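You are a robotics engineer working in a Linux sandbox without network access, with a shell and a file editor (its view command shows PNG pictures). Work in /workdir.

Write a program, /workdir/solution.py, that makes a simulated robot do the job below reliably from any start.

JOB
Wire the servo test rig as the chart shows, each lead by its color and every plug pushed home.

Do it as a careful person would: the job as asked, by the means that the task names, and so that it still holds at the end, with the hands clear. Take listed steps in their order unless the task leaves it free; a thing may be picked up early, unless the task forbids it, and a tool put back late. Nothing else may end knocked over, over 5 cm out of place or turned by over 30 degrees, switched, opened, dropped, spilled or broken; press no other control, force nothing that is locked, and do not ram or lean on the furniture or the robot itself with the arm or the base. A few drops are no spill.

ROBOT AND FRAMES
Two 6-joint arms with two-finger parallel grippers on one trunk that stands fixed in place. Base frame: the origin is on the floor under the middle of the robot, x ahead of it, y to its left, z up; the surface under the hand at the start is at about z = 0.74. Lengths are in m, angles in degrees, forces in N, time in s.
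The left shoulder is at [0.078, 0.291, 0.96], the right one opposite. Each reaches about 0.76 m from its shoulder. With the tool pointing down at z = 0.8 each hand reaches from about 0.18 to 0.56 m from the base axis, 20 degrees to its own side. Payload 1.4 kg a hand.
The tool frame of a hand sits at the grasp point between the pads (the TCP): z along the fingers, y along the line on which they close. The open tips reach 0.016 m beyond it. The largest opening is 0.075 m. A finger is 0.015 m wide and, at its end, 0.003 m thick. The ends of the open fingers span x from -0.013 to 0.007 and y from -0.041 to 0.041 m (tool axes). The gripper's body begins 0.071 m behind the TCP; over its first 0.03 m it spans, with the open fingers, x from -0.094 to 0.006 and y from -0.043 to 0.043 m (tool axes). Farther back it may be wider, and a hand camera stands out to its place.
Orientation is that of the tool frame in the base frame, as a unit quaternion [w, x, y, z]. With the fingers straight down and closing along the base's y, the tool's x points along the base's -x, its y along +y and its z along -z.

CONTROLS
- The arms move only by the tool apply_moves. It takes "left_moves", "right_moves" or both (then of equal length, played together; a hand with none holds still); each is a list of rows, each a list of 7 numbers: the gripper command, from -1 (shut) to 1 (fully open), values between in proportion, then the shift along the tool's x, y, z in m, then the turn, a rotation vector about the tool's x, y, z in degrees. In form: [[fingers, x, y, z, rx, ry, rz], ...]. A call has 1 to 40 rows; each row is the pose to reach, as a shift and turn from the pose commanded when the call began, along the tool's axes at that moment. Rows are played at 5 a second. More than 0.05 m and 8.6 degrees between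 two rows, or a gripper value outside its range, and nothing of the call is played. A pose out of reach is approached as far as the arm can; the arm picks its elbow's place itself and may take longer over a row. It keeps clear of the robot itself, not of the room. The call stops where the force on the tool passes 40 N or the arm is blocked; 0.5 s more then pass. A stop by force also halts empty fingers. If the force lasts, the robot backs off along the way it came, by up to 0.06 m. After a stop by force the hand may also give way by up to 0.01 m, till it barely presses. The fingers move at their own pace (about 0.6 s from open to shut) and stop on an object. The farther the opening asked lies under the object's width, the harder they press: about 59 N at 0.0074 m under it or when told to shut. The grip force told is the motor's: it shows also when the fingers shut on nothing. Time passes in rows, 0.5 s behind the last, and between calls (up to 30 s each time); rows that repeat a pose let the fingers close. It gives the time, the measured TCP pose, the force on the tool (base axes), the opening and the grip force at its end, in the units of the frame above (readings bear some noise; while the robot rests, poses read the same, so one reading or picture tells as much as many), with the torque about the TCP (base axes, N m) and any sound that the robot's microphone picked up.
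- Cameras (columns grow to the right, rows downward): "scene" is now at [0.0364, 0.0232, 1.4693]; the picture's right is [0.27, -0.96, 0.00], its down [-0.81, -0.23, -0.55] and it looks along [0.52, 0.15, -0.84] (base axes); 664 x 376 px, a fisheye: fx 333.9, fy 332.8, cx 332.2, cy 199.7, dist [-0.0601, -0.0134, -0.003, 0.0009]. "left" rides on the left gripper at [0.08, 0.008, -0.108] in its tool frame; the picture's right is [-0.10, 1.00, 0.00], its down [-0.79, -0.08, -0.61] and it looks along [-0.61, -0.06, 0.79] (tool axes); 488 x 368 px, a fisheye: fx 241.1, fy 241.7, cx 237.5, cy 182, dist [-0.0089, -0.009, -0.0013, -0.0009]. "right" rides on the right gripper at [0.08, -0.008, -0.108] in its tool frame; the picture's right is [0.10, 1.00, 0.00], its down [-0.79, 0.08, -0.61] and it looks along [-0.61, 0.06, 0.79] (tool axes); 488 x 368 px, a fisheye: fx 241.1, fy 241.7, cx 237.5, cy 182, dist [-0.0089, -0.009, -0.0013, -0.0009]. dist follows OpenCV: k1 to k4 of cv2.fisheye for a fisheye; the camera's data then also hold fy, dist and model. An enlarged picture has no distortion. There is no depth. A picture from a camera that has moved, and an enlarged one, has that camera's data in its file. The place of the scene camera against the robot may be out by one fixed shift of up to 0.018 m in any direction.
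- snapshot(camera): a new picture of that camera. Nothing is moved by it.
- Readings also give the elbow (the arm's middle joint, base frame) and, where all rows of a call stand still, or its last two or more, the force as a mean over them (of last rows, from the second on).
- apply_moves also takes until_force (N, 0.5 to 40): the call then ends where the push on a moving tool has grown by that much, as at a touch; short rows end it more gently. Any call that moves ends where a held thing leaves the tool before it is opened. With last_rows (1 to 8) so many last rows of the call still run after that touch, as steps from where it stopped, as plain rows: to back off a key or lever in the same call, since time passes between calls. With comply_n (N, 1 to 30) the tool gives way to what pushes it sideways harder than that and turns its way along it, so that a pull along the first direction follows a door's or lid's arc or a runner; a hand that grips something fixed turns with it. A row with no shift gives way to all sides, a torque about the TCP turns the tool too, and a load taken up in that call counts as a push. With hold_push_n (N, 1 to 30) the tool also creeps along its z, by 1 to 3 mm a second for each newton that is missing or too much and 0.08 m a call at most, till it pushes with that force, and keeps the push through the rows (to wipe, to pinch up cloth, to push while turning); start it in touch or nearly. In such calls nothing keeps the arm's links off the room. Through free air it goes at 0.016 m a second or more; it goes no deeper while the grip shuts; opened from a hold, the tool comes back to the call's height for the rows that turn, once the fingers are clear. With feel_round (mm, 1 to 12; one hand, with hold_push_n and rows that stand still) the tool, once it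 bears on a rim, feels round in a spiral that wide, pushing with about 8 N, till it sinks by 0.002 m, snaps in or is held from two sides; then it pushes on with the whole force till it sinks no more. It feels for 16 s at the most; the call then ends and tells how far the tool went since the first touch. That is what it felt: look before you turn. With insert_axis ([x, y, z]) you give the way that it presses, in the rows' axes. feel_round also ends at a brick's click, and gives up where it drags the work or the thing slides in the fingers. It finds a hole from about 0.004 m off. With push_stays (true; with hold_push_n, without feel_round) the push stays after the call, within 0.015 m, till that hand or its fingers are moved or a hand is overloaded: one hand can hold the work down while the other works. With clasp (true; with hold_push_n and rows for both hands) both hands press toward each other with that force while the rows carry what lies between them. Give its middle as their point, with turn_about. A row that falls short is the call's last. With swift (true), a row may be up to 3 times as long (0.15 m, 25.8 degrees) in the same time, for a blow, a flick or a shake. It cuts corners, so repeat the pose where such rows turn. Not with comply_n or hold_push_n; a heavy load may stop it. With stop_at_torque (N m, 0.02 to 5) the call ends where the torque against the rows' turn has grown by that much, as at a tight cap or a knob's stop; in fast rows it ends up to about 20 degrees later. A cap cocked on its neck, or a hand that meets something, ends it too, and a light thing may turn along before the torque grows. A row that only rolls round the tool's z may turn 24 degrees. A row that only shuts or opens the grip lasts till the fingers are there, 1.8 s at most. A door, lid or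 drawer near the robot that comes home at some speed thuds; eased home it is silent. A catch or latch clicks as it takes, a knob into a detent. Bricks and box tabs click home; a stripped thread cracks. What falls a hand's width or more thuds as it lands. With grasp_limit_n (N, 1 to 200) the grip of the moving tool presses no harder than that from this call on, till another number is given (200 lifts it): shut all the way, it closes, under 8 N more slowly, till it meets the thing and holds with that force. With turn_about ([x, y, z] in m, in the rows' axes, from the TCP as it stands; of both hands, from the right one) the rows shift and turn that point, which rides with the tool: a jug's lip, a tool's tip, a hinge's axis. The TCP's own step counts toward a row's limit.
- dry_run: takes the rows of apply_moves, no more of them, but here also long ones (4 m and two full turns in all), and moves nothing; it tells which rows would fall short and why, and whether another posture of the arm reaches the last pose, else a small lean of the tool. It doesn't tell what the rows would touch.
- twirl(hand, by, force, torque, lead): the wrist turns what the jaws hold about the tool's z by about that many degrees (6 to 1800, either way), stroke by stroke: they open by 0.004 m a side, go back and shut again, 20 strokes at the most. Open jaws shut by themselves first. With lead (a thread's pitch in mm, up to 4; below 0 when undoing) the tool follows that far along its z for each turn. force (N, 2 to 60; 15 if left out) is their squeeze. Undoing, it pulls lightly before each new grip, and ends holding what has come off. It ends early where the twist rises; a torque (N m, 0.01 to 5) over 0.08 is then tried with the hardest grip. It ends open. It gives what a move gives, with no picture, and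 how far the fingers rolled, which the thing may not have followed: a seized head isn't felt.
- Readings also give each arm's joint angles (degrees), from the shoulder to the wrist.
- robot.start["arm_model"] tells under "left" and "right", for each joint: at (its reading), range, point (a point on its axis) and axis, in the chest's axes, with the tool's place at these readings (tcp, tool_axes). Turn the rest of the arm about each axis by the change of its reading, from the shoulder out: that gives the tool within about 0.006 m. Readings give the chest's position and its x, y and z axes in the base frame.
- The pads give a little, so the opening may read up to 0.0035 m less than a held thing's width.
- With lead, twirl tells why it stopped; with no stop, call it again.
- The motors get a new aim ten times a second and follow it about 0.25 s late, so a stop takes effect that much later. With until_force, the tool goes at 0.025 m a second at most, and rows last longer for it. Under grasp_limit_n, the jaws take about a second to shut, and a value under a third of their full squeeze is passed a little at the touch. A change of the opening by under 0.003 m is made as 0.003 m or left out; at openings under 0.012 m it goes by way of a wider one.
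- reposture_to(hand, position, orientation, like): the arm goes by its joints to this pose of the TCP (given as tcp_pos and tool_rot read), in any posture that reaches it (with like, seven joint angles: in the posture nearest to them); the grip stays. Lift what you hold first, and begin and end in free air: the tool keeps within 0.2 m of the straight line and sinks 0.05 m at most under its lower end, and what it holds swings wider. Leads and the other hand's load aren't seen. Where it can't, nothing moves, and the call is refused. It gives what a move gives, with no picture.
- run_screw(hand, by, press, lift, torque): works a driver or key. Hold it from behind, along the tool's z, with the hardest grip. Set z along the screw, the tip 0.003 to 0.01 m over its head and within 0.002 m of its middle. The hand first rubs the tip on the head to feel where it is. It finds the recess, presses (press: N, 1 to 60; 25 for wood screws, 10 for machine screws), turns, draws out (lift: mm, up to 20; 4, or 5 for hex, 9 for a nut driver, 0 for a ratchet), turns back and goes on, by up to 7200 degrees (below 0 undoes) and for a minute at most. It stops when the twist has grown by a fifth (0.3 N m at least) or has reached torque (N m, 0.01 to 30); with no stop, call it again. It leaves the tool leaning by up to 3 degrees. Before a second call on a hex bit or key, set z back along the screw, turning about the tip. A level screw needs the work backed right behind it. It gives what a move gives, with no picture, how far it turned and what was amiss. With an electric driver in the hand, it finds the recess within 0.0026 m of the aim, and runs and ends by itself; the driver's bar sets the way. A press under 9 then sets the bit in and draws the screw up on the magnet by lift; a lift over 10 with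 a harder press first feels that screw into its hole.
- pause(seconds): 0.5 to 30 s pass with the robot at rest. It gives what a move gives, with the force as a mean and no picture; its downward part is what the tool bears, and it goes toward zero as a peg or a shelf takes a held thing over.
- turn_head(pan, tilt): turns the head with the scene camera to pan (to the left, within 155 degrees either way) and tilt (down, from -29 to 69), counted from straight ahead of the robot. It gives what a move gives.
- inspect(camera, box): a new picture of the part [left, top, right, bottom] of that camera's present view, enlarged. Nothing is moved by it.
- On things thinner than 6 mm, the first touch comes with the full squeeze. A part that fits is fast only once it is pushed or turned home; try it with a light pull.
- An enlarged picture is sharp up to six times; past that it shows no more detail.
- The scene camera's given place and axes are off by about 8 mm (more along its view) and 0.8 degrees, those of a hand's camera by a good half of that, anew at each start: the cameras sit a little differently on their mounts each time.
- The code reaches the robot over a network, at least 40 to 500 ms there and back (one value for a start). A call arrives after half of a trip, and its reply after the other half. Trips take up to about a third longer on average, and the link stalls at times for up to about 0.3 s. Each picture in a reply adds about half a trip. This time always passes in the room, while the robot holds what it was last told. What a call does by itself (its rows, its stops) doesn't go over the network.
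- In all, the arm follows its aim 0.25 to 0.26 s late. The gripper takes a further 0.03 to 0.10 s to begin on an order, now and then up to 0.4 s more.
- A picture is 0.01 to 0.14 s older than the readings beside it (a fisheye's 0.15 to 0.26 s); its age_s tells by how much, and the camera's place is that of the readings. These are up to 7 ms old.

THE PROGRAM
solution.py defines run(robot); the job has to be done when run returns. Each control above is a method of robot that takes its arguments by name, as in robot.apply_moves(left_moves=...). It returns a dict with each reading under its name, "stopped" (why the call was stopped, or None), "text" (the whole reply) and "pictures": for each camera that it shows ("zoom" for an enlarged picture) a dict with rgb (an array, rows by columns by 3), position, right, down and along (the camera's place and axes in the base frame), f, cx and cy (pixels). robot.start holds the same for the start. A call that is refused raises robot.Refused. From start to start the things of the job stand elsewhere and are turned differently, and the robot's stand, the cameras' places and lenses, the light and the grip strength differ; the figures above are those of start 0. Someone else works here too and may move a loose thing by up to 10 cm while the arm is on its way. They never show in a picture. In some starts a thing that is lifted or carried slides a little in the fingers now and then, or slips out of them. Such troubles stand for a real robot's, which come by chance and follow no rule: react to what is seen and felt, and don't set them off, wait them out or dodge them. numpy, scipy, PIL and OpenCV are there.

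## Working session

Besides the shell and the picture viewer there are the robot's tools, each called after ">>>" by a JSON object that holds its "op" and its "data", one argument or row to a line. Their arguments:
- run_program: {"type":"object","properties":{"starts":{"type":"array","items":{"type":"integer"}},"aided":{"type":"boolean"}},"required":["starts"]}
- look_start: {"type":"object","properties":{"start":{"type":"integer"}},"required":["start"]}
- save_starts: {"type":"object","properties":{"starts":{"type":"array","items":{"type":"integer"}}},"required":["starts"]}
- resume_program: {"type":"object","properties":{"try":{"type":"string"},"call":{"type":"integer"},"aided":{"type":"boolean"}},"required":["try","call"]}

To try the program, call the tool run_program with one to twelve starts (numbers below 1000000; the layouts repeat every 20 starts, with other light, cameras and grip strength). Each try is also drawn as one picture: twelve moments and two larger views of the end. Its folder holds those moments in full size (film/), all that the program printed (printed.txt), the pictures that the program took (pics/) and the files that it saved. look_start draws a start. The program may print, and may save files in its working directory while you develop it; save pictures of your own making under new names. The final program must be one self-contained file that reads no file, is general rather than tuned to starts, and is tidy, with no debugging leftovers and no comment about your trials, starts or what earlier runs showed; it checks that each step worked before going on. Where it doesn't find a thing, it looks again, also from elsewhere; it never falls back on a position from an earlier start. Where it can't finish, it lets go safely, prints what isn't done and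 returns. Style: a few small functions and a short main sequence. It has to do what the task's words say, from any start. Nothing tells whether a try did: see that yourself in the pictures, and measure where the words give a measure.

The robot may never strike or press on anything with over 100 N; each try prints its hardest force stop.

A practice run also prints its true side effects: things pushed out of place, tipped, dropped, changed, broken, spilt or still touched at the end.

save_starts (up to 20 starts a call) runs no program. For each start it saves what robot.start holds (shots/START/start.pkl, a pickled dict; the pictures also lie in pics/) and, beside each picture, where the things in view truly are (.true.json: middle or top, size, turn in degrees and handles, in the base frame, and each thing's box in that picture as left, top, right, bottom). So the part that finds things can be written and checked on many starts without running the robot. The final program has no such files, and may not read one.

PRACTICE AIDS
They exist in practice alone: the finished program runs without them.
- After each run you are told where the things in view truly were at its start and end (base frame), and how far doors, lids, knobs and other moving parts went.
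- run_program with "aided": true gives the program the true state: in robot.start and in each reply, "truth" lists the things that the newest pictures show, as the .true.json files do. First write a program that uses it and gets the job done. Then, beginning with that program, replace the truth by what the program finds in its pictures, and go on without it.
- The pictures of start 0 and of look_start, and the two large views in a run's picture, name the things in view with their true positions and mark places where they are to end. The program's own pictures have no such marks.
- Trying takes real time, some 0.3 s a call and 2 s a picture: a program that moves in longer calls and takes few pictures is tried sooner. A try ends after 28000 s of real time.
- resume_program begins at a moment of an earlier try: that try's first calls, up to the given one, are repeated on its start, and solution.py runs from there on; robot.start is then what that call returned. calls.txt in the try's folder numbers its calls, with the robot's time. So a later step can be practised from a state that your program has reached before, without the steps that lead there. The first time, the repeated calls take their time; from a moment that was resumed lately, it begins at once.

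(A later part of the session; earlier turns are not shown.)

View /workdir/tmp/a.png

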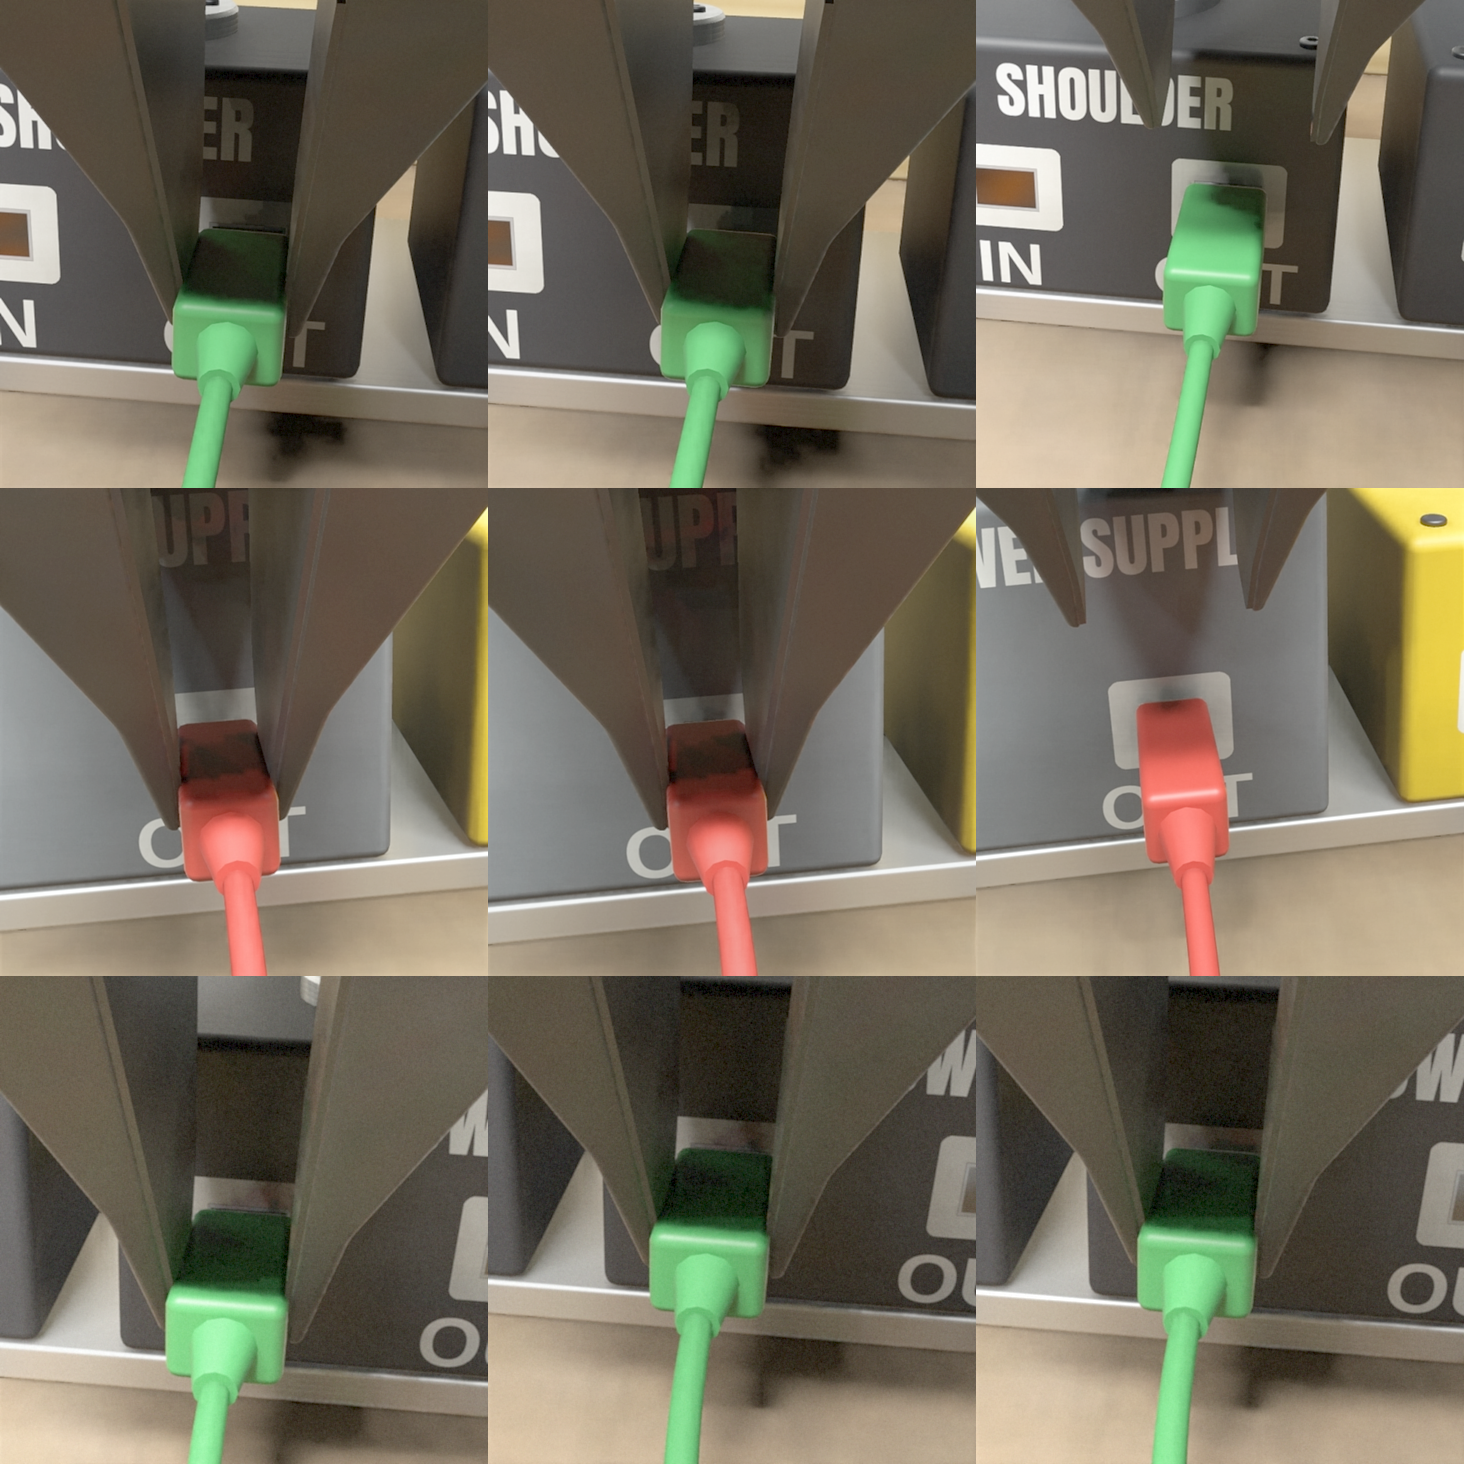

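```bash
cd /workdir && ls && wc -l src/*.py && cat build.sh && cat src/a_base.py src/b_arm.py
```

```text
build.sh
devlib.py
head.py
kin.py
mont.py
old
pics
rigfit.py
runs
shots
solution.py
src
start0
tmp
   87 src/a_base.py
  141 src/b_arm.py
  147 src/c_view.py
   98 src/d_cal.py
  131 src/e_plug.py
   86 src/f_site.py
  176 src/g_hand.py
  135 src/h_plan.py
   48 src/x_carry.py
   31 src/x_data.py
  125 src/x_exp.py
   23 src/x_fric.py
   68 src/x_push.py
   38 src/x_res.py
  103 src/x_scan.py
   66 src/x_setup.py
   42 src/z_dev.py
 1545 total
#!/bin/bash
cd /workdir/src && cat a_base.py b_arm.py c_view.py d_cal.py e_plug.py f_site.py g_hand.py h_plan.py z_dev.py "$@" > ../solution.py
"""Wire the servo test rig: six leads, each into its two sockets as the chart shows."""
from collections import Counter, namedtuple
from functools import cache

import cv2
import numpy as np
from numpy.linalg import inv, norm
from scipy.ndimage import distance_transform_edt, gaussian_filter1d, maximum_filter
from scipy.optimize import least_squares
from scipy.spatial.transform import Rotation

# The rig's frame: origin in the middle of the row of sockets, x into the devices, y left, z up.
TABLE_Z = 0.74
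SOCKET_Z = 0.776
SOCKET_Y = 0.3425 - np.cumsum([0, 71, 48, 81, 85, 50, 50, 71, 48, 62, 48, 71]) / 1000
BARREL, FLAT, BLOCK = (0.0035, 0.0035), (0.00695, 0.00315), (0.00685, 0.0048)
HOLES = [BARREL] * 3 + [FLAT, BARREL, FLAT] + [BLOCK] * 6      # half width, half height
PLATE = (0.012, 0.010)
POWER_OUT, STOP_IN, STOP_OUT, FORCE_DATA, MOTOR_POWER, MOTOR_SENSOR, MOTOR_BUS, \
    SHOULDER_IN, SHOULDER_OUT, ELBOW_IN, ELBOW_OUT, WRIST_IN = range(12)
CHART = {"red": (POWER_OUT, STOP_IN), "orange": (STOP_OUT, MOTOR_POWER),
         "white": (FORCE_DATA, MOTOR_SENSOR), "blue": (MOTOR_BUS, SHOULDER_IN),
         "green": (SHOULDER_OUT, ELBOW_IN), "yellow": (ELBOW_OUT, WRIST_IN)}

# A plug's frame: origin in the middle of its body, x towards its pin, z up.
BODY_LENGTH, BODY_HEIGHT, SLEEVE_LENGTH = 0.030, 0.014, 0.011
ROUNDING, SLEEVE_RADII = 0.0015, (0.0045, 0.003)
BODY_WIDTH = dict(red=0.014, orange=0.014, white=0.017, blue=0.017, green=0.017, yellow=0.017)
PIN_LENGTH = dict(red=0.009, orange=0.009, white=0.008, blue=0.012, green=0.012, yellow=0.012)

LYING_Z = TABLE_Z + BODY_HEIGHT / 2
FINGERTIP = np.array([0.007, 0.0015, 0.016])  # a finger's rear corner, y counted from its pad
FULL_OPENING = 0.075


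class Setback(Exception):
    """A step did not work; the plug is tried anew."""


# ---------------------------------------------------------------- poses

def pose(rot, pos):
    out = np.eye(4)
    out[:3, :3], out[:3, 3] = rot, pos
    return out


def step(x=0.0, y=0.0, z=0.0, rx=0.0, ry=0.0, rz=0.0):
    """The pose of a shift and a rotation vector."""
    return pose(cv2.Rodrigues(np.array([rx, ry, rz], float))[0], (x, y, z))


def as_step(t):
    return np.r_[t[:3, 3], Rotation.from_matrix(t[:3, :3]).as_rotvec()]


def transform(t, points):
    return np.asarray(points) @ t[:3, :3].T + t[:3, 3]


def heading(t):
    return np.arctan2(t[1, 0], t[0, 0])


def leaning(degrees):
    """The tool pointing down, leant forward."""
    return step(ry=np.pi - np.radians(degrees))


def grid(a, b):
    return np.meshgrid(a, b, indexing="ij")


def lattice(frame, reach, pitch):
    """Shifts on a grid that reaches so far along the frame's axes."""
    ranges = [np.arange(-r, r + pitch / 2, pitch) for r in reach]
    return np.stack(np.meshgrid(*ranges), -1).reshape(-1, 3) @ frame[:3, :3].T


def minimised(misses, x, scale):
    """The values near x with the least squared misses."""
    return x + scale * least_squares(lambda v: misses(x + scale * v), 0 * x, max_nfev=20).x


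def softened(misses):
    """Large misses count little."""
    return np.sign(misses) * np.sqrt(np.log1p(misses ** 2))


# ---------------------------------------------------------------- arms

class Arm:
    """One arm. Poses are true ones: the readings are corrected by the joints' learnt zero errors."""
    JOINTS, WRIST = [0, 1, 3, 4, 5, 6], 3
    FRICTION = np.radians([0.5, 1.5, 1.4, 1.1, 0.8, 0.8])     # how far each joint trails its aim
    STIFFNESS = np.array([80, 80, 80, 10, 10, 10])            # N m / rad
    MARGINS = np.radians([[4, 4], [4, 4], [20, 6], [6, 4], [10, 10], [4, 4]])
    PARKED = np.radians([-80, 0, 95, 55, 90, 0])

    def __init__(self, robot, side):
        self.robot, self.side = robot, side
        model, chest = robot.start["arm_model"][side], np.array(robot.start["chest position"])
        self.q0 = np.radians(model["at"])[self.JOINTS]
        self.limits = np.radians(model["range"])[self.JOINTS] + self.MARGINS * (1, -1)
        self.pivots = np.array(model["point"])[self.JOINTS] + chest
        self.axes = np.array([a / norm(a) for a in np.array(model["axis"])[self.JOINTS]])
        self.tool0 = pose(Rotation.from_matrix(np.transpose(model["tool_axes"])).as_matrix(),
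                          model["tcp"] + chest)
        self.zero_error, self.opening, self.table, self.heard = np.zeros(6), FULL_OPENING, None, ""
        self.read(robot.start)
        self.q_aim = self.q
        self.mount = inv(self.tool) @ camera_pose(robot.start["pictures"][side])

    def forward(self, q):
        """The tool's pose and Jacobian at these joint angles."""
        t, pivots, axes = np.eye(4), [], []
        for pivot, axis, angle in zip(self.pivots, self.axes, q - self.q0):
            pivots.append(transform(t, pivot))
            axes.append(t[:3, :3] @ axis)
            rot = cv2.Rodrigues(axis * angle)[0]
            t = t @ pose(rot, pivot - rot @ pivot)
        t = t @ self.tool0
        return t, np.c_[np.cross(axes, t[:3, 3] - pivots), axes].T

    def inverse(self, goal, q):
        """The joint angles near q that give this pose, or None."""
        for _ in range(25):
            t, jac = self.forward(q)
            error = np.r_[goal[:3, 3] - t[:3, 3], as_step(goal @ inv(t))[3:]]
            if norm(error) < 2e-5:
                return q
            change = np.linalg.solve(jac.T @ jac + 1e-5 * np.eye(6), jac.T @ error)
            q = q + change * min(1, 0.4 / abs(change).max())
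        return None

    def bearing(self, place):
        """The direction of a place as seen from the shoulder."""
        x, y = place[:2, 3] - self.pivots[0, :2]
        return np.arctan2(y, x)

    def solve(self, goal):
        """The motor angles for a true pose, or None if it is out of reach."""
        q = self.inverse(goal, np.r_[self.bearing(goal) * self.axes[0, 2], np.radians([35, 105, 25, 90, 0])])
        if q is None or np.any((q - self.zero_error < self.limits[:, 0]) | (q - self.zero_error > self.limits[:, 1])):
            return None
        return q - self.zero_error

    def reaches(self, *goals):
        return all(self.solve(goal) is not None for goal in goals)

    def joints_for(self, goal):
        q = self.solve(goal)
        if q is None:
            raise Setback("out of reach")
        return q

    def read(self, reply):
        w, *xyz = reply[self.side + "_tool_rot"]
        measured = pose(Rotation.from_quat([*xyz, w]).as_matrix(), reply[self.side + "_tcp_pos"])
        coarse = np.radians(reply[self.side + "_joint angles"])[self.JOINTS]
        fine = self.inverse(measured, coarse)
        self.q = coarse if fine is None else fine
        self.width = reply[self.side + "_grip_width"]
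        self.heard += "".join(line for line in reply["text"].splitlines() if line.startswith("heard"))
        self.reply = reply  # DEV

    @property
    def tool(self):
        return self.forward(self.q + self.zero_error)[0]

    def play(self, path):
        """Send motor angles as rows."""
        fingers, short = 2 * self.opening / FULL_OPENING - 1, []
        for before, q in zip([self.q_aim, *path], path):
            change = as_step(inv(self.forward(before)[0]) @ self.forward(q)[0])
            count = int(max(norm(change[:3]) / 0.042, norm(change[3:]) / 0.13, abs(q - before).max() / 0.2)) + 1
            short += list(np.linspace(before, q, count + 1)[1:])
        for first in range(0, len(short), 40):
            part, back = short[first:first + 40], inv(self.forward(self.q_aim)[0])
            steps = [as_step(back @ self.forward(q)[0]) for q in part]
            rows = [[fingers, *s[:3].tolist(), *np.degrees(s[3:]).tolist()] for s in steps]
            reply = self.robot.apply_moves(**{self.side + "_moves": rows})
            self.read(reply)
            self.q_aim = self.q if reply["stopped"] else part[-1]
            dev_move(self)  # DEV
            if reply["stopped"]:
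                raise Setback(reply["stopped"])

    def move(self, *goals, stride=0.035):
        """Go through these poses, in straight lines where the arm can."""
        path, last = [], self.forward(self.q_aim + self.zero_error)[0]
        for goal in goals:
            shift, turn = goal[:3, 3] - last[:3, 3], as_step(inv(last) @ goal)[3:]
            count = int(max(norm(shift) / stride, norm(turn) / 0.11)) + 1
            path += [self.solve(step(*shift * share) @ last @ step(0, 0, 0, *turn * share))
                     for share in np.arange(1, count + 1) / count]
            last = goal
        path = [self.q] + [q for q in path[:-1] if q is not None] + [self.joints_for(last)]
        self.play(path[1:] + [path[-1] + 0.7 * self.FRICTION * np.tanh((path[-1] - path[-2]) / 0.005)])

    def approach(self, want, back, extra=0.0):
        """Come to these motor angles from want + back, each joint one way and led by its friction."""
        way = -np.sign(back)
        start = want - way * (np.maximum(abs(back), 0.7 * self.FRICTION) + self.FRICTION)
        end = want + way * self.FRICTION + extra
        self.play([(self.q_aim + start) / 2, start, start, *np.linspace(start, end, 6)[1:]])

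    def park(self):
        """Swing out of the scene camera's way."""
        goal = self.forward(self.PARKED)[0]
        self.read(self.robot.reposture_to(
            hand=self.side, position=goal[:3, 3].tolist(),
            orientation=np.roll(Rotation.from_matrix(goal[:3, :3]).as_quat(), 1).tolist(),
            like=np.insert(np.degrees(self.PARKED), 2, 0).tolist()))
        self.q_aim = self.PARKED
        dev_move(self); dev_print('   parked', self.side, self.reply['time_s'], np.degrees(self.q_aim - self.q))  # DEV

    def grip(self, opening):
        """Let the joints go slack where they stand, and set the fingers."""
        self.opening = opening
        self.play([self.q] * 3)

    def look(self, point, half_angle):
        camera = self.tool @ self.mount
        view = View(zoom(self.robot, self.side, camera, point, half_angle), camera, self.table)
        view.q, view.tool, view.width, view.holding = self.q, self.tool, self.width, self.opening == 0
        dev_view(self, view)  # DEV
        return view
```

```bash
cd /workdir && cat src/c_view.py src/d_cal.py
```

```text
# ---------------------------------------------------------------- pictures

def camera_pose(picture):
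    axes = np.transpose([picture["right"], picture["down"], picture["along"]])
    return pose(Rotation.from_matrix(axes).as_matrix(), picture["position"])


class View:
    """An enlarged (undistorted) picture with its camera's pose."""

    def __init__(self, picture, camera, table):
        self.rgb = picture["rgb"].astype(np.float32)
        self.f, self.centre = picture["f"], np.array([picture["cx"], picture["cy"]])
        self.camera, self.table, self.holding = camera, table, False

    def project(self, frame, points):
        p = transform(inv(self.camera) @ frame, points)
        return p[..., :2] / np.maximum(p[..., 2:], 1e-3) * self.f + self.centre

    def sample(self, image, frame, points):
        """The image's values at these points; NaN outside of it."""
        uv = self.project(frame, points).reshape(len(points), -1, 2).astype(np.float32)
        values = cv2.remap(image, uv, None, cv2.INTER_LINEAR, borderValue=(np.nan,) * 4)
        return values.reshape(points.shape[:-1] + image.shape[2:])

    def outline(self, frame, solids):
        """How much of each pixel these convex solids cover."""
        mask = np.zeros(self.rgb.shape[:2], np.uint8)
        for corners in solids:
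            hull = cv2.convexHull((self.project(frame, corners) * 16).clip(-1e6, 1e6).astype(np.int32))
            cv2.fillConvexPoly(mask, hull, 1, cv2.LINE_8, 4)
        return mask


def zoom(robot, name, camera, point, half_angle):
    """An enlarged picture round a point, from a camera with this pose."""
    lens = robot.start["pictures"][name]
    x, y, z = transform(inv(camera), point)
    ray = np.array([x, y]) * np.arctan2(np.hypot(x, y), z) / np.hypot(x, y)
    middle, half = ray * lens["f"] + (lens["cx"], lens["cy"]), np.radians(half_angle) * lens["f"]
    size = np.array(lens["rgb"].shape[1::-1])
    middle = np.clip(middle, half, size - half)
    return robot.inspect(camera=name, box=[int(v) for v in (*middle - half, *middle + half)])["pictures"]["zoom"]


def table_colour(views, rig):
    x, y = grid(np.arange(-0.28, -0.04, 0.004), np.arange(-0.5, 0.5, 0.004))
    points = np.dstack([x, y, 0 * x + TABLE_Z - SOCKET_Z])
    return np.nanpercentile([view.sample(view.rgb, rig, points) for view in views], 60, axis=(0, 1, 2))


def finger_solids(width):
    """Both fingers as convex pieces in the tool's frame."""
    sections = [(0.016, -0.004, 0.003), (-0.008, -0.023, 0.008), (-0.07, -0.07, 0.036)]
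    rings = [[(x, y, z) for x in (front, 0.008) for y in (width / 2, width / 2 + thick)]
             for z, front, thick in sections]
    return [np.array(rings[k] + rings[k + 1]) * (1, side, 1) for k in (0, 1) for side in (1, -1)]


# ---------------------------------------------------------------- finding the rig

def rig_edges():
    """Short pieces of the plates' and holes' outlines: middle, way from light to dark, half length, socket."""
    pieces = []
    for socket, (y, hole) in enumerate(zip(SOCKET_Y, HOLES)):
        for axis in (0, 1):
            along, half = np.eye(3)[2 - axis], PLATE[1 - axis] / 2 - 0.001
            for out in (np.eye(3)[1 + axis], -np.eye(3)[1 + axis]):
                pieces += [((0, y, 0) + out * PLATE[axis] + along * s, out, half, socket) for s in (-half, half)]
                pieces.append(((0, y, 0) + out * hole[axis], -out,
                               0.0007 if hole == BARREL else hole[1 - axis] - 0.001, socket))
    return [np.array(column) for column in zip(*pieces)]


EDGES = rig_edges()


def match_plates(view, rig, guesses, reach, hidden=None):
    """Slide the pattern of plates over the picture; gives the best of the guesses, shifted to fit."""
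    n = int(reach * 1000)
    z, y = grid(np.arange(-14 - n, 15 + n) / 1000, np.arange(-360 - n, 361 + n) / 1000)
    pattern = np.zeros(y.shape, np.float32)
    for middle, hole in zip(SOCKET_Y, HOLES):
        for (w, h), value in ((np.add(PLATE, 0.003), -1), (PLATE, 1), (hole, -1)):
            pattern[(abs(y - middle) < w) & (abs(z) < h)] = value
    pattern[pattern > 0] = (pattern < 0).sum() / (pattern > 0).sum()
    light = np.log(view.rgb.min(2) + 12)
    if hidden is not None:
        light[hidden > 0] = np.nan
    best = (-np.inf, rig)
    for guess in guesses:
        front = view.sample(light, rig @ guess, np.dstack([0 * y, y, z]))
        known = np.isfinite(front).astype(np.float32)
        front = np.nan_to_num(front)
        front = np.clip(front - cv2.blur(front, (15, 15)) / (cv2.blur(known, (15, 15)) + 1e-3), -0.25, 0.25)
        score = cv2.matchTemplate(front * known, pattern[n:-n, n:-n], cv2.TM_CCORR)
        _, top, _, (col, row) = cv2.minMaxLoc(score)
        if top > best[0]:
            best = (top, rig @ guess @ step(0, (col - n) / 1000, (row - n) / 1000))
    return best[1]


def find_edges(view, rig, reach, hidden):
    """For each piece of outline: whether it shows, and how far off it lies."""
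    middle, out, half, socket = EDGES
    across = np.arange(-reach - 0.0006, reach + 0.00061, 0.0001)
    along = np.cross(out, (1, 0, 0))[:, None] * half[:, None, None] * np.linspace(-1, 1, 9)[:, None]
    points = (middle[:, None] + out[:, None] * across[:, None])[:, :, None] + along[:, None]
    rgb = view.sample(view.rgb, rig, points)
    light = np.where(np.isin(socket, (STOP_IN, STOP_OUT))[:, None, None], rgb[..., 2], rgb[..., 0])
    seen = np.isfinite(light).all((1, 2))
    if hidden is not None:
        seen &= view.sample(hidden.astype(np.float32), rig, points[:, len(across) // 2]).sum(1) == 0
    light = np.nan_to_num(light)
    fall = -7.5 * gaussian_filter1d(light, 3, axis=1, order=1) / (light.max((1, 2), keepdims=True) + 12)
    fall = np.sort(fall, axis=2)[:, :, :7].mean(2)
    peak = fall[:, 6:-6].argmax(1) + 6
    before, top, after = (fall[np.arange(len(fall)), peak + k] for k in (-1, 0, 1))
    offset = across[peak] + 0.00005 * (before - after) / np.minimum(before - 2 * top + after, -1e-9)
    return seen & (top > 0.03) & (top >= before) & (top >= after), offset


def fit_rig(view, rig, doubt, reaches, hidden=None):
    """The rig's pose that fits the plates' edges, and the number of edges that agree with it.
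    doubt: how far off the given pose may be, in metres and radians."""
    middle, out = EDGES[:2]
    pivot = step(y=np.clip((inv(rig) @ view.camera)[1, 3], -0.34, 0.34))
    spread = np.r_[np.repeat(doubt, 3), 0.0002]

    def moved(x):
        return rig @ pivot @ step(*x[:6]) @ inv(pivot)

    def misses(x):
        back = inv(moved(x))
        eye = transform(back, view.camera[:3, 3])
        rays = transform(back, found) - eye
        return ((eye - rays * eye[0] / rays[:, :1] - middle[seen]) * out[seen]).sum(1) - x[6]

    x = np.zeros(7)
    for reach in reaches:
        seen, offset = find_edges(view, moved(x), reach, hidden)
        found = transform(moved(x), (middle + out * offset[:, None])[seen])
        x = minimised(lambda v: softened(np.r_[misses(v) * 5 / reach, v / spread]), x, spread)
    dev_print('   rig fit', view.n, (abs(misses(x)) < reach / 3).sum(), seen.sum(), 'med %.3f bias %.2f' % (np.median(abs(misses(x))) * 1000, x[6] * 1000), x[:6] * U)  # DEV
    return moved(x), int((abs(misses(x)) < reach / 3).sum())


def sight_rig(view, rig, reach):
    """The rig's pose in a hand camera's view, sought so far round the given one; None if it does not show."""
    hidden = cv2.dilate(view.outline(view.tool, finger_solids(view.width)), np.ones((7, 7)))
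    pivot = step(y=(inv(rig) @ view.camera)[1, 3])
    guesses = [pivot @ step(x=x, rx=roll) @ inv(pivot)
               for x in np.arange(-reach, reach + 0.001, 0.005) for roll in np.linspace(-3, 3, 7) * reach]
    rig = match_plates(view, rig, guesses, reach + 0.005, hidden)
    rig, count = fit_rig(view, rig, (reach / 2, 2 * reach), (0.004, 0.003, 0.002, 0.001, 0.001), hidden)
    return rig if count >= 12 else None


def locate_rig(view):
    """The rig's pose in the scene camera's view, starting from the blue motor controller."""
    x, y = grid(np.arange(0.4, 0.75, 0.002), np.arange(-0.35, 0.55, 0.002))
    top = np.nan_to_num(view.sample(view.rgb, np.eye(4), np.dstack([x, y, 0 * x + SOCKET_Z + 0.025])))
    blue = np.float32((top[..., 2] > 1.5 * top[..., 0] + 5) & (top[..., 2] > 1.15 * top[..., 1]))
    _, _, _, (col, row) = cv2.minMaxLoc(cv2.GaussianBlur(cv2.blur(blue, (80, 35)), (0, 0), 3))
    rig = step(x[row, col] - 0.025, y[row, col] - SOCKET_Y[MOTOR_SENSOR], SOCKET_Z)
    ray = rig[:3, 3] - view.camera[:3, 3]
    guesses = [step(*ray * share, rz=turn) for share in np.arange(-0.04, 0.041, 0.008)
               for turn in np.radians(np.arange(-10, 10.1, 0.5))]
    rig, count = fit_rig(view, match_plates(view, rig, guesses, 0.035), (0.02, 0.015), (0.005, 0.004, 0.003, 0.002))
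    return rig if count >= 50 else None


# ---------------------------------------------------------------- calibration

def find_fingertips(arm, views):
    """Correct the camera's place on the hand by where the two fingertips show."""
    view = views[0]
    light = cv2.GaussianBlur(np.max([v.rgb for v in views], axis=(0, 3)), (0, 0), 0.8)
    eye, rays = arm.mount[:3, 3], []
    for side in (1, -1):
        middle = side * (view.width / 2 + FINGERTIP[1])
        z, y = grid(np.arange(-0.02, 0.06, 0.0002), middle + np.arange(-0.022, 0.022, 0.0002))
        patch = np.nan_to_num(view.sample(light, view.tool, np.dstack([FINGERTIP[0] + 0 * y, y, z])), nan=255)
        dark, bright = np.percentile(patch[:30], 10), np.median(patch[-150:])
        _, labels = cv2.connectedComponents(np.uint8(patch < 0.55 * dark + 0.45 * bright))
        finger = labels == 1 + np.bincount(labels[:30].ravel(), minlength=2)[1:].argmax()
        end = z[finger.sum(1) > 6].max()
        ray = np.array([FINGERTIP[0], y[finger & (z > end - 0.002)].mean(), end]) - eye
        rays.append(ray / ray[0])
        dev_print('   tip', dark, bright, y[finger & (z > end - 0.002)].mean(), end)  # DEV
    between = (rays[0] + rays[1]) / 2 * (view.width + 2 * FINGERTIP[1]) / (rays[0][1] - rays[1][1])
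    shift = FINGERTIP * (1, 0, 1) - between - eye
    dev_print('   mount shift', shift * 1000)  # DEV
    if norm(shift) < 0.03:
        arm.mount = step(*shift) @ arm.mount


def learn_errors(arms, sightings, rig):
    """The joints' zero errors and the rig's pose that explain all sightings of the rig."""
    def unpack(x):
        return step(x[0], x[1], SOCKET_Z, rz=x[2]), dict(zip(arms, x[3:].reshape(-1, 6)))

    def misses(x):
        place, zero = unpack(x)
        out = [x[3:] / np.tile(np.radians([0.7, 0.7, 0.7, 2.5, 2.5, 2.5]), len(arms))]
        for arm, q, seen in sightings:
            pivot = step(y=inv(seen)[1, 3])
            camera = arm.forward(q + zero[arm])[0] @ arm.mount
            out.append(as_step(inv(place @ pivot) @ camera @ seen @ pivot) / np.repeat([0.001, 0.01], 3))
        return np.concatenate(out)

    first = np.r_[rig[:2, 3], heading(rig), np.concatenate([arm.zero_error for arm in arms])]
    result = least_squares(misses, first, loss="soft_l1", max_nfev=20)
    rig, zero = unpack(result.x)
    for arm in arms:
        arm.zero_error = zero[arm]
    if len(sightings) > 6: dev_print('   learnt', rig[:3, 3] * 1000, np.degrees(heading(rig)), np.degrees(result.x[3:]).round(1), '\n', result.fun[6 * len(arms):].reshape(-1, 6).round(1))  # DEV
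    return rig


def calibrate(arms, rig):
    """Let each hand look at the rig from several sides; gives the rig's pose as the arms find it."""
    sightings = []
    for arm, side in zip(arms, (1, -1)):
        views, inner, outer = [], side * 0.06, np.clip(rig[1, 3] + side * 0.25, -0.3, 0.4)
        for x, y, z, turn, lean in ((-0.12, outer, 0.06, 0, 25), (-0.13, outer, 0.05, 0.4, 15),
                                    (-0.13, outer, 0.05, -0.4, 15), (-0.19, inner, 0.08, 0, 18),
                                    (-0.12, inner, 0.05, 0, 28)):
            goal = step(rig[0, 3] + x, y, SOCKET_Z + z, rz=turn) @ leaning(lean)
            arm.move(*([] if views else [step(z=0.08) @ goal]), goal)
            views.append(arm.look(arm.tool[:3, 3], 36))
        arm.move(step(z=0.08) @ goal)
        arm.park()
        find_fingertips(arm, views)
        for view in views:
            view.camera = arm.forward(view.q + arm.zero_error)[0] @ arm.mount
            view.tool = view.camera @ inv(arm.mount)
            seen = sight_rig(view, rig, 0.02 if arm.zero_error.any() else 0.04)
            if seen is not None:
                sightings.append((arm, view.q, inv(view.camera) @ seen))
                rig = learn_errors(arms, sightings, rig)
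        arm.table = table_colour(views, rig)
    return rig
```

```bash
cd /workdir && cat src/e_plug.py src/f_site.py
```

```text
# ---------------------------------------------------------------- finding plugs

HUES = {name: np.array(hue) / norm(hue) for name, hue in dict(
    red=(0.84, 0.36, 0.41), orange=(0.81, 0.54, 0.25), white=(0.46, 0.55, 0.70), blue=(0.19, 0.40, 0.89),
    green=(0.30, 0.79, 0.53), yellow=(0.64, 0.67, 0.34), table=(1, 1, 1)).items()}


def likeness(rgb, table, colour):
    """From 0 to 1, how much each pixel has a lead's colour; colours are taken against the table's."""
    relative = (rgb + 1) / table
    level = norm(relative, axis=-1)
    off = {name: norm(relative / level[..., None] - hue, axis=-1) for name, hue in HUES.items()}
    margin = np.min([off[name] for name in off if name != colour], axis=0) - off[colour]
    dimmest = 1.1 if colour == "white" else 0.2
    return np.float32(np.clip(0.5 + margin / 0.12, 0, 1) * np.clip(2 * level / dimmest - 1.5, 0, 1))


def layers(view, colour):
    """What plugs are sought in: the likeness to their colour, then the picture with its shadows lifted."""
    rgb = cv2.GaussianBlur(view.rgb, (0, 0), 0.8)
    return np.dstack([likeness(rgb, view.table, colour), np.sqrt(rgb + 4)])


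@cache
def plug_lines(colour):
    """A plug as rounded lines: the body's edges, then the sleeve. Gives points, directions, radii."""
    half = np.array([BODY_LENGTH, BODY_WIDTH[colour], BODY_HEIGHT]) / 2 - ROUNDING
    lines = []
    for axis, count in enumerate((6, 7, 4)):
        for signs in ((1, 1), (1, -1), (-1, 1), (-1, -1)):
            for share in np.linspace(-1, 1, 2 * count + 1)[1::2]:
                lines.append((np.insert(np.float64(signs), axis, share) * half, np.eye(3)[axis], ROUNDING))
    for share in (0.3, 0.5, 0.7, 0.85):
        point = np.array([-BODY_LENGTH / 2 - share * SLEEVE_LENGTH, 0, 0])
        radius = np.interp(share, (0, 1), SLEEVE_RADII)
        lines += [(point, np.eye(3)[0] * way, radius) for way in (1, -1)]
    return [np.array(column) for column in zip(*lines)]


def plug_outline(view, plug, colour):
    """The lines that bound the plug in this view, with their outward normals, in the plug's frame."""
    point, along, radius = plug_lines(colour)
    eye = transform(inv(plug), view.camera[:3, 3])
    out = np.cross(along, point - eye)
    out /= norm(out, axis=1, keepdims=True)
    body = radius == ROUNDING
    out[body & ((out * point).sum(1) < 0)] *= -1
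    bounds = (out @ point[body].T).max(1) < (out * point).sum(1) + 1e-6
    uv = view.project(plug, point + out * (radius[:, None] + 0.0005))
    cable = view.project(plug, [(-BODY_LENGTH / 2 - s, 0, 0) for s in np.linspace(0, 0.025, 11)])
    sleeve = norm(uv[:, None] - cable, axis=2).min(1) < 0.0045 * view.f / norm(eye)
    hull = cv2.convexHull(view.project(plug, point[body]).astype(np.float32))
    apart = np.array([-cv2.pointPolygonTest(hull, tuple(p), True) for p in uv]) > 0.0025 * view.f / norm(eye)
    keep = np.where(body, bounds & ~sleeve, apart)
    if view.holding:
        keep &= abs(point[:, 0]) > BODY_LENGTH / 2 - 2 * ROUNDING      # the pads hide the sides
    return point[keep], along[keep], radius[keep], out[keep]


def match_plug(view, image, colour, guesses, shifts, probe):
    """The best of these poses, each under all shifts, and how well its outline parts plug from ground."""
    best = (guesses[0], -1)
    for guess in guesses:
        point, _, radius, out = plug_outline(view, guess, colour)
        rim = point + out * radius[:, None]
        pairs = transform(guess, np.r_[rim - probe * out, rim + probe * out]) + shifts[:, None]
        contrast = np.nan_to_num(np.subtract(*np.split(view.sample(image, np.eye(4), pairs), 2, axis=1)))
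        parted = 0.6 * contrast[..., 0] + 0.4 * np.tanh(norm(contrast[..., 1:], axis=2) / 2)
        score = np.average(parted, axis=1, weights=np.where(radius == ROUNDING, 1, 2))
        if score.max() > best[1]:
            best = (step(*shifts[score.argmax()]) @ guess, score.max())
    return best


def fit_plug(view, image, colour, plug, prior, doubt, reaches=(0.0015, 0.001, 0.0007)):
    """The plug's pose that fits the edges round this one, and the share of its outline that shows.
    doubt: how far it may lie from the prior pose, along and about the prior's axes."""
    spread, eye = np.array(doubt), view.camera[:3, 3]

    def misses(x):
        back = inv(prior @ step(*x))
        normal = np.cross(along, transform(back, found) - transform(back, eye))
        normal *= np.sign((normal * out).sum(1, keepdims=True)) / norm(normal, axis=1, keepdims=True)
        return ((transform(back, eye) - point) * normal).sum(1) - radius

    x = as_step(inv(prior) @ plug)
    for reach in reaches:
        point, along, radius, out = plug_outline(view, plug, colour)
        across = np.arange(-reach - 0.001, reach + 0.00101, 0.0001)
        points = point[:, None] + out[:, None] * (radius[:, None] + across)[..., None]
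        strip = points[:, :, None] + along[:, None, None] * np.linspace(-0.001, 0.001, 5)[:, None]
        values = np.nan_to_num(view.sample(image, plug, strip)).mean(2)
        edge = norm(gaussian_filter1d(values[..., 1:], 2, axis=1, order=1), axis=2)[:, 10:-10]
        edge *= np.maximum(values[:, 3:-17, 0] - values[:, 17:-3, 0] + 0.4, 0)
        peak = edge.argmax(1)
        seen = (edge.max(1) > 0.04) & (peak > 0) & (peak < edge.shape[1] - 1)
        found = transform(plug, points[np.arange(len(peak)), peak + 10][seen])
        point, along, radius, out = point[seen], along[seen], radius[seen], out[seen]
        x = minimised(lambda v: softened(np.r_[misses(v) * 4 / reach, v / spread]), x, spread)
        plug = prior @ step(*x)
    view.dev = dict(found=found, miss=misses(x), x=x, radius=radius, point=point, out=out)  # DEV
    return plug, (abs(misses(x)) < reach / 2).sum() / len(seen)


def find_plug(view, colour, plug, reach, turn):
    """A lying plug's pose, sought so far round the given one."""
    image = layers(view, colour)
    guesses = [plug @ step(rz=a) for a in np.radians(np.arange(-turn, turn + 1, 6))]
    level = step(rz=heading(plug))
    guess, _ = match_plug(view, image, colour, guesses, lattice(level, (reach, reach, 0), reach / 15), reach / 15 + 0.0005)
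    guesses = [guess @ step(rz=a) for a in np.radians([-3, 0, 3])]
    guess, score = match_plug(view, image, colour, guesses, lattice(level, (0.004, 0.003, 0.003), 0.001), 0.001)
    prior = pose(plug[:3, :3], (*guess[:2, 3], plug[2, 3])) @ step(rz=heading(inv(plug) @ guess))
    plug, share = fit_plug(view, image, colour, guess, prior, (0.005, 0.005, 0.002, 0.02, 0.02, 0.05))
    dev_plug(view, colour, plug, 'find', score, share)  # DEV
    if score < 0.35 or share < 0.5:
        raise Setback(f"the {colour} plug is not where it was")
    return plug


def find_hold(view, colour, hold):
    """The tool's pose in the frame of the plug that it holds; the plug may have slid."""
    image, plug = layers(view, colour), view.tool @ inv(hold)
    x, _, z = (inv(plug) @ view.camera)[:3, 3]
    across = plug @ step(ry=np.arctan2(x, z))
    guess, score = match_plug(view, image, colour, [plug], lattice(across, (0.007, 0.002, 0), 0.0005), 0.0008)
    plug, share = fit_plug(view, image, colour, guess, guess, (0.0005, 0.001, 0.0005, 0.005, 0.02, 0.005))
    dev_plug(view, colour, plug, 'hold', score, share)  # DEV
    return inv(plug) @ view.tool if share > 0.5 else hold


# ---------------------------------------------------------------- the workplace

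Plug = namedtuple("Plug", "colour pose score")


class Site:
    """The arms, the rig, and what the latest survey showed of the table."""
    MAP_X, MAP_Y = grid(np.arange(-0.31, -0.02, 0.002), np.arange(-0.62, 0.62, 0.002))
    MAP = np.dstack([MAP_X, MAP_Y, 0 * MAP_X + LYING_Z - SOCKET_Z])

    def __init__(self, robot):
        self.robot, self.arms = robot, [Arm(robot, "left"), Arm(robot, "right")]
        self.wired, self.loose, self.setbacks = set(), [], Counter()
        for arm in self.arms:
            arm.park()
        for pan, tilt in ((8, 60), (20, 56), (-4, 56)):
            robot.turn_head(pan=pan, tilt=tilt)
            picture = robot.inspect(camera="scene", box=[140, 50, 520, 320])["pictures"]["zoom"]
            view = View(picture, camera_pose(picture), None)
            dev_view(None, view)  # DEV
            seen = locate_rig(view)
            if seen is not None:
                break
        else:
            raise Setback("the rig does not show")
        self.table = table_colour([view], seen)
        self.rig = calibrate(self.arms, step(*seen[:2, 3], SOCKET_Z, rz=heading(seen)))
        self.camera = self.rig @ inv(seen) @ view.camera
        DEV['rig'] = self.rig  # DEV

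    def local(self, place):
        """x and y in the rig's frame."""
        return (inv(self.rig) @ place)[:2, 3]

    def scene_views(self):
        middles = transform(self.rig, [(-0.15, y, -0.03) for y in (0.4, 0, -0.4)])
        return [View(zoom(self.robot, "scene", self.camera, middle, 17), self.camera, self.table) for middle in middles]

    def hand_views(self):
        views = []
        for arm, side in zip(self.arms, (1, -1)):
            for y in (0.58, 0.35, 0.12):
                goal = step(0.38, side * y, 0.9) @ leaning(20)
                arm.move(goal)
                views.append(arm.look(goal[:3, 3] - (0, 0, 0.16), 40))
            arm.park()
        return views

    def survey(self, views):
        """Find the loose plugs, and for each lead how far every place on the table is from it."""
        self.loose, self.distance = [], {}
        for view in views:  # DEV
            if not hasattr(view, 'n'): dev_view(None, view)  # DEV
        for colour, sockets in CHART.items():
            found, lead = [], np.zeros(self.MAP_X.shape, bool)
            for view in views:
                image = layers(view, colour)
                top = np.nan_to_num(view.sample(image, self.rig, self.MAP)[..., 0])
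                lead |= cv2.blur(top, (2, 2)) > 0.55
                blob = cv2.GaussianBlur(top, (0, 0), 2.5)
                peaks = np.argwhere((blob == maximum_filter(blob, 7)) & (blob > 0.5))
                for row, col in sorted(peaks, key=lambda peak: -blob[tuple(peak)])[:5]:
                    found.append(self.plug_at(view, image, colour, self.MAP[row, col]))
            self.distance[colour] = distance_transform_edt(~lead) * 0.002
            kept = []
            for plug in sorted(found, key=lambda plug: -plug.score):
                if plug.score > 0.6 and all(norm(plug.pose[:3, 3] - other.pose[:3, 3]) > 0.015 for other in kept):
                    kept.append(plug)
            dev_print('  ', colour, [(round(p.score, 2), *(self.local(p.pose) * 1000).round().astype(int).tolist(), round(np.degrees(heading(p.pose)))) for p in kept])  # DEV
            self.loose += kept[:len(set(sockets) - self.wired)]

    def plug_at(self, view, image, colour, point):
        guesses = [self.rig @ step(*point, rz=turn) for turn in np.radians(np.arange(0, 360, 15))]
        guess, _ = match_plug(view, image, colour, guesses, lattice(self.rig, (0.009, 0.009, 0), 0.003), 0.003)
        guesses = [guess @ step(rz=turn + flip) for turn in np.radians(np.arange(-12, 13, 4)) for flip in (0, np.pi)]
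        guess, score = match_plug(view, image, colour, guesses, lattice(self.rig, (0.005, 0.005, 0), 0.001), 0.0018)
        return Plug(colour, guess, float(score))

    def room(self, place, colours):
        """How far a plug here would lie from the leads of these colours."""
        x, y, _ = transform(inv(self.rig) @ place, [(along, 0, 0) for along in (-0.012, 0, 0.012)]).T
        cell = [np.clip(np.int32((value - axis[0]) / 0.002), 0, len(axis) - 1)
                for value, axis in ((x, self.MAP_X[:, 0]), (y, self.MAP_Y[0]))]
        return min(self.distance[colour][tuple(cell)].min() for colour in colours)
```

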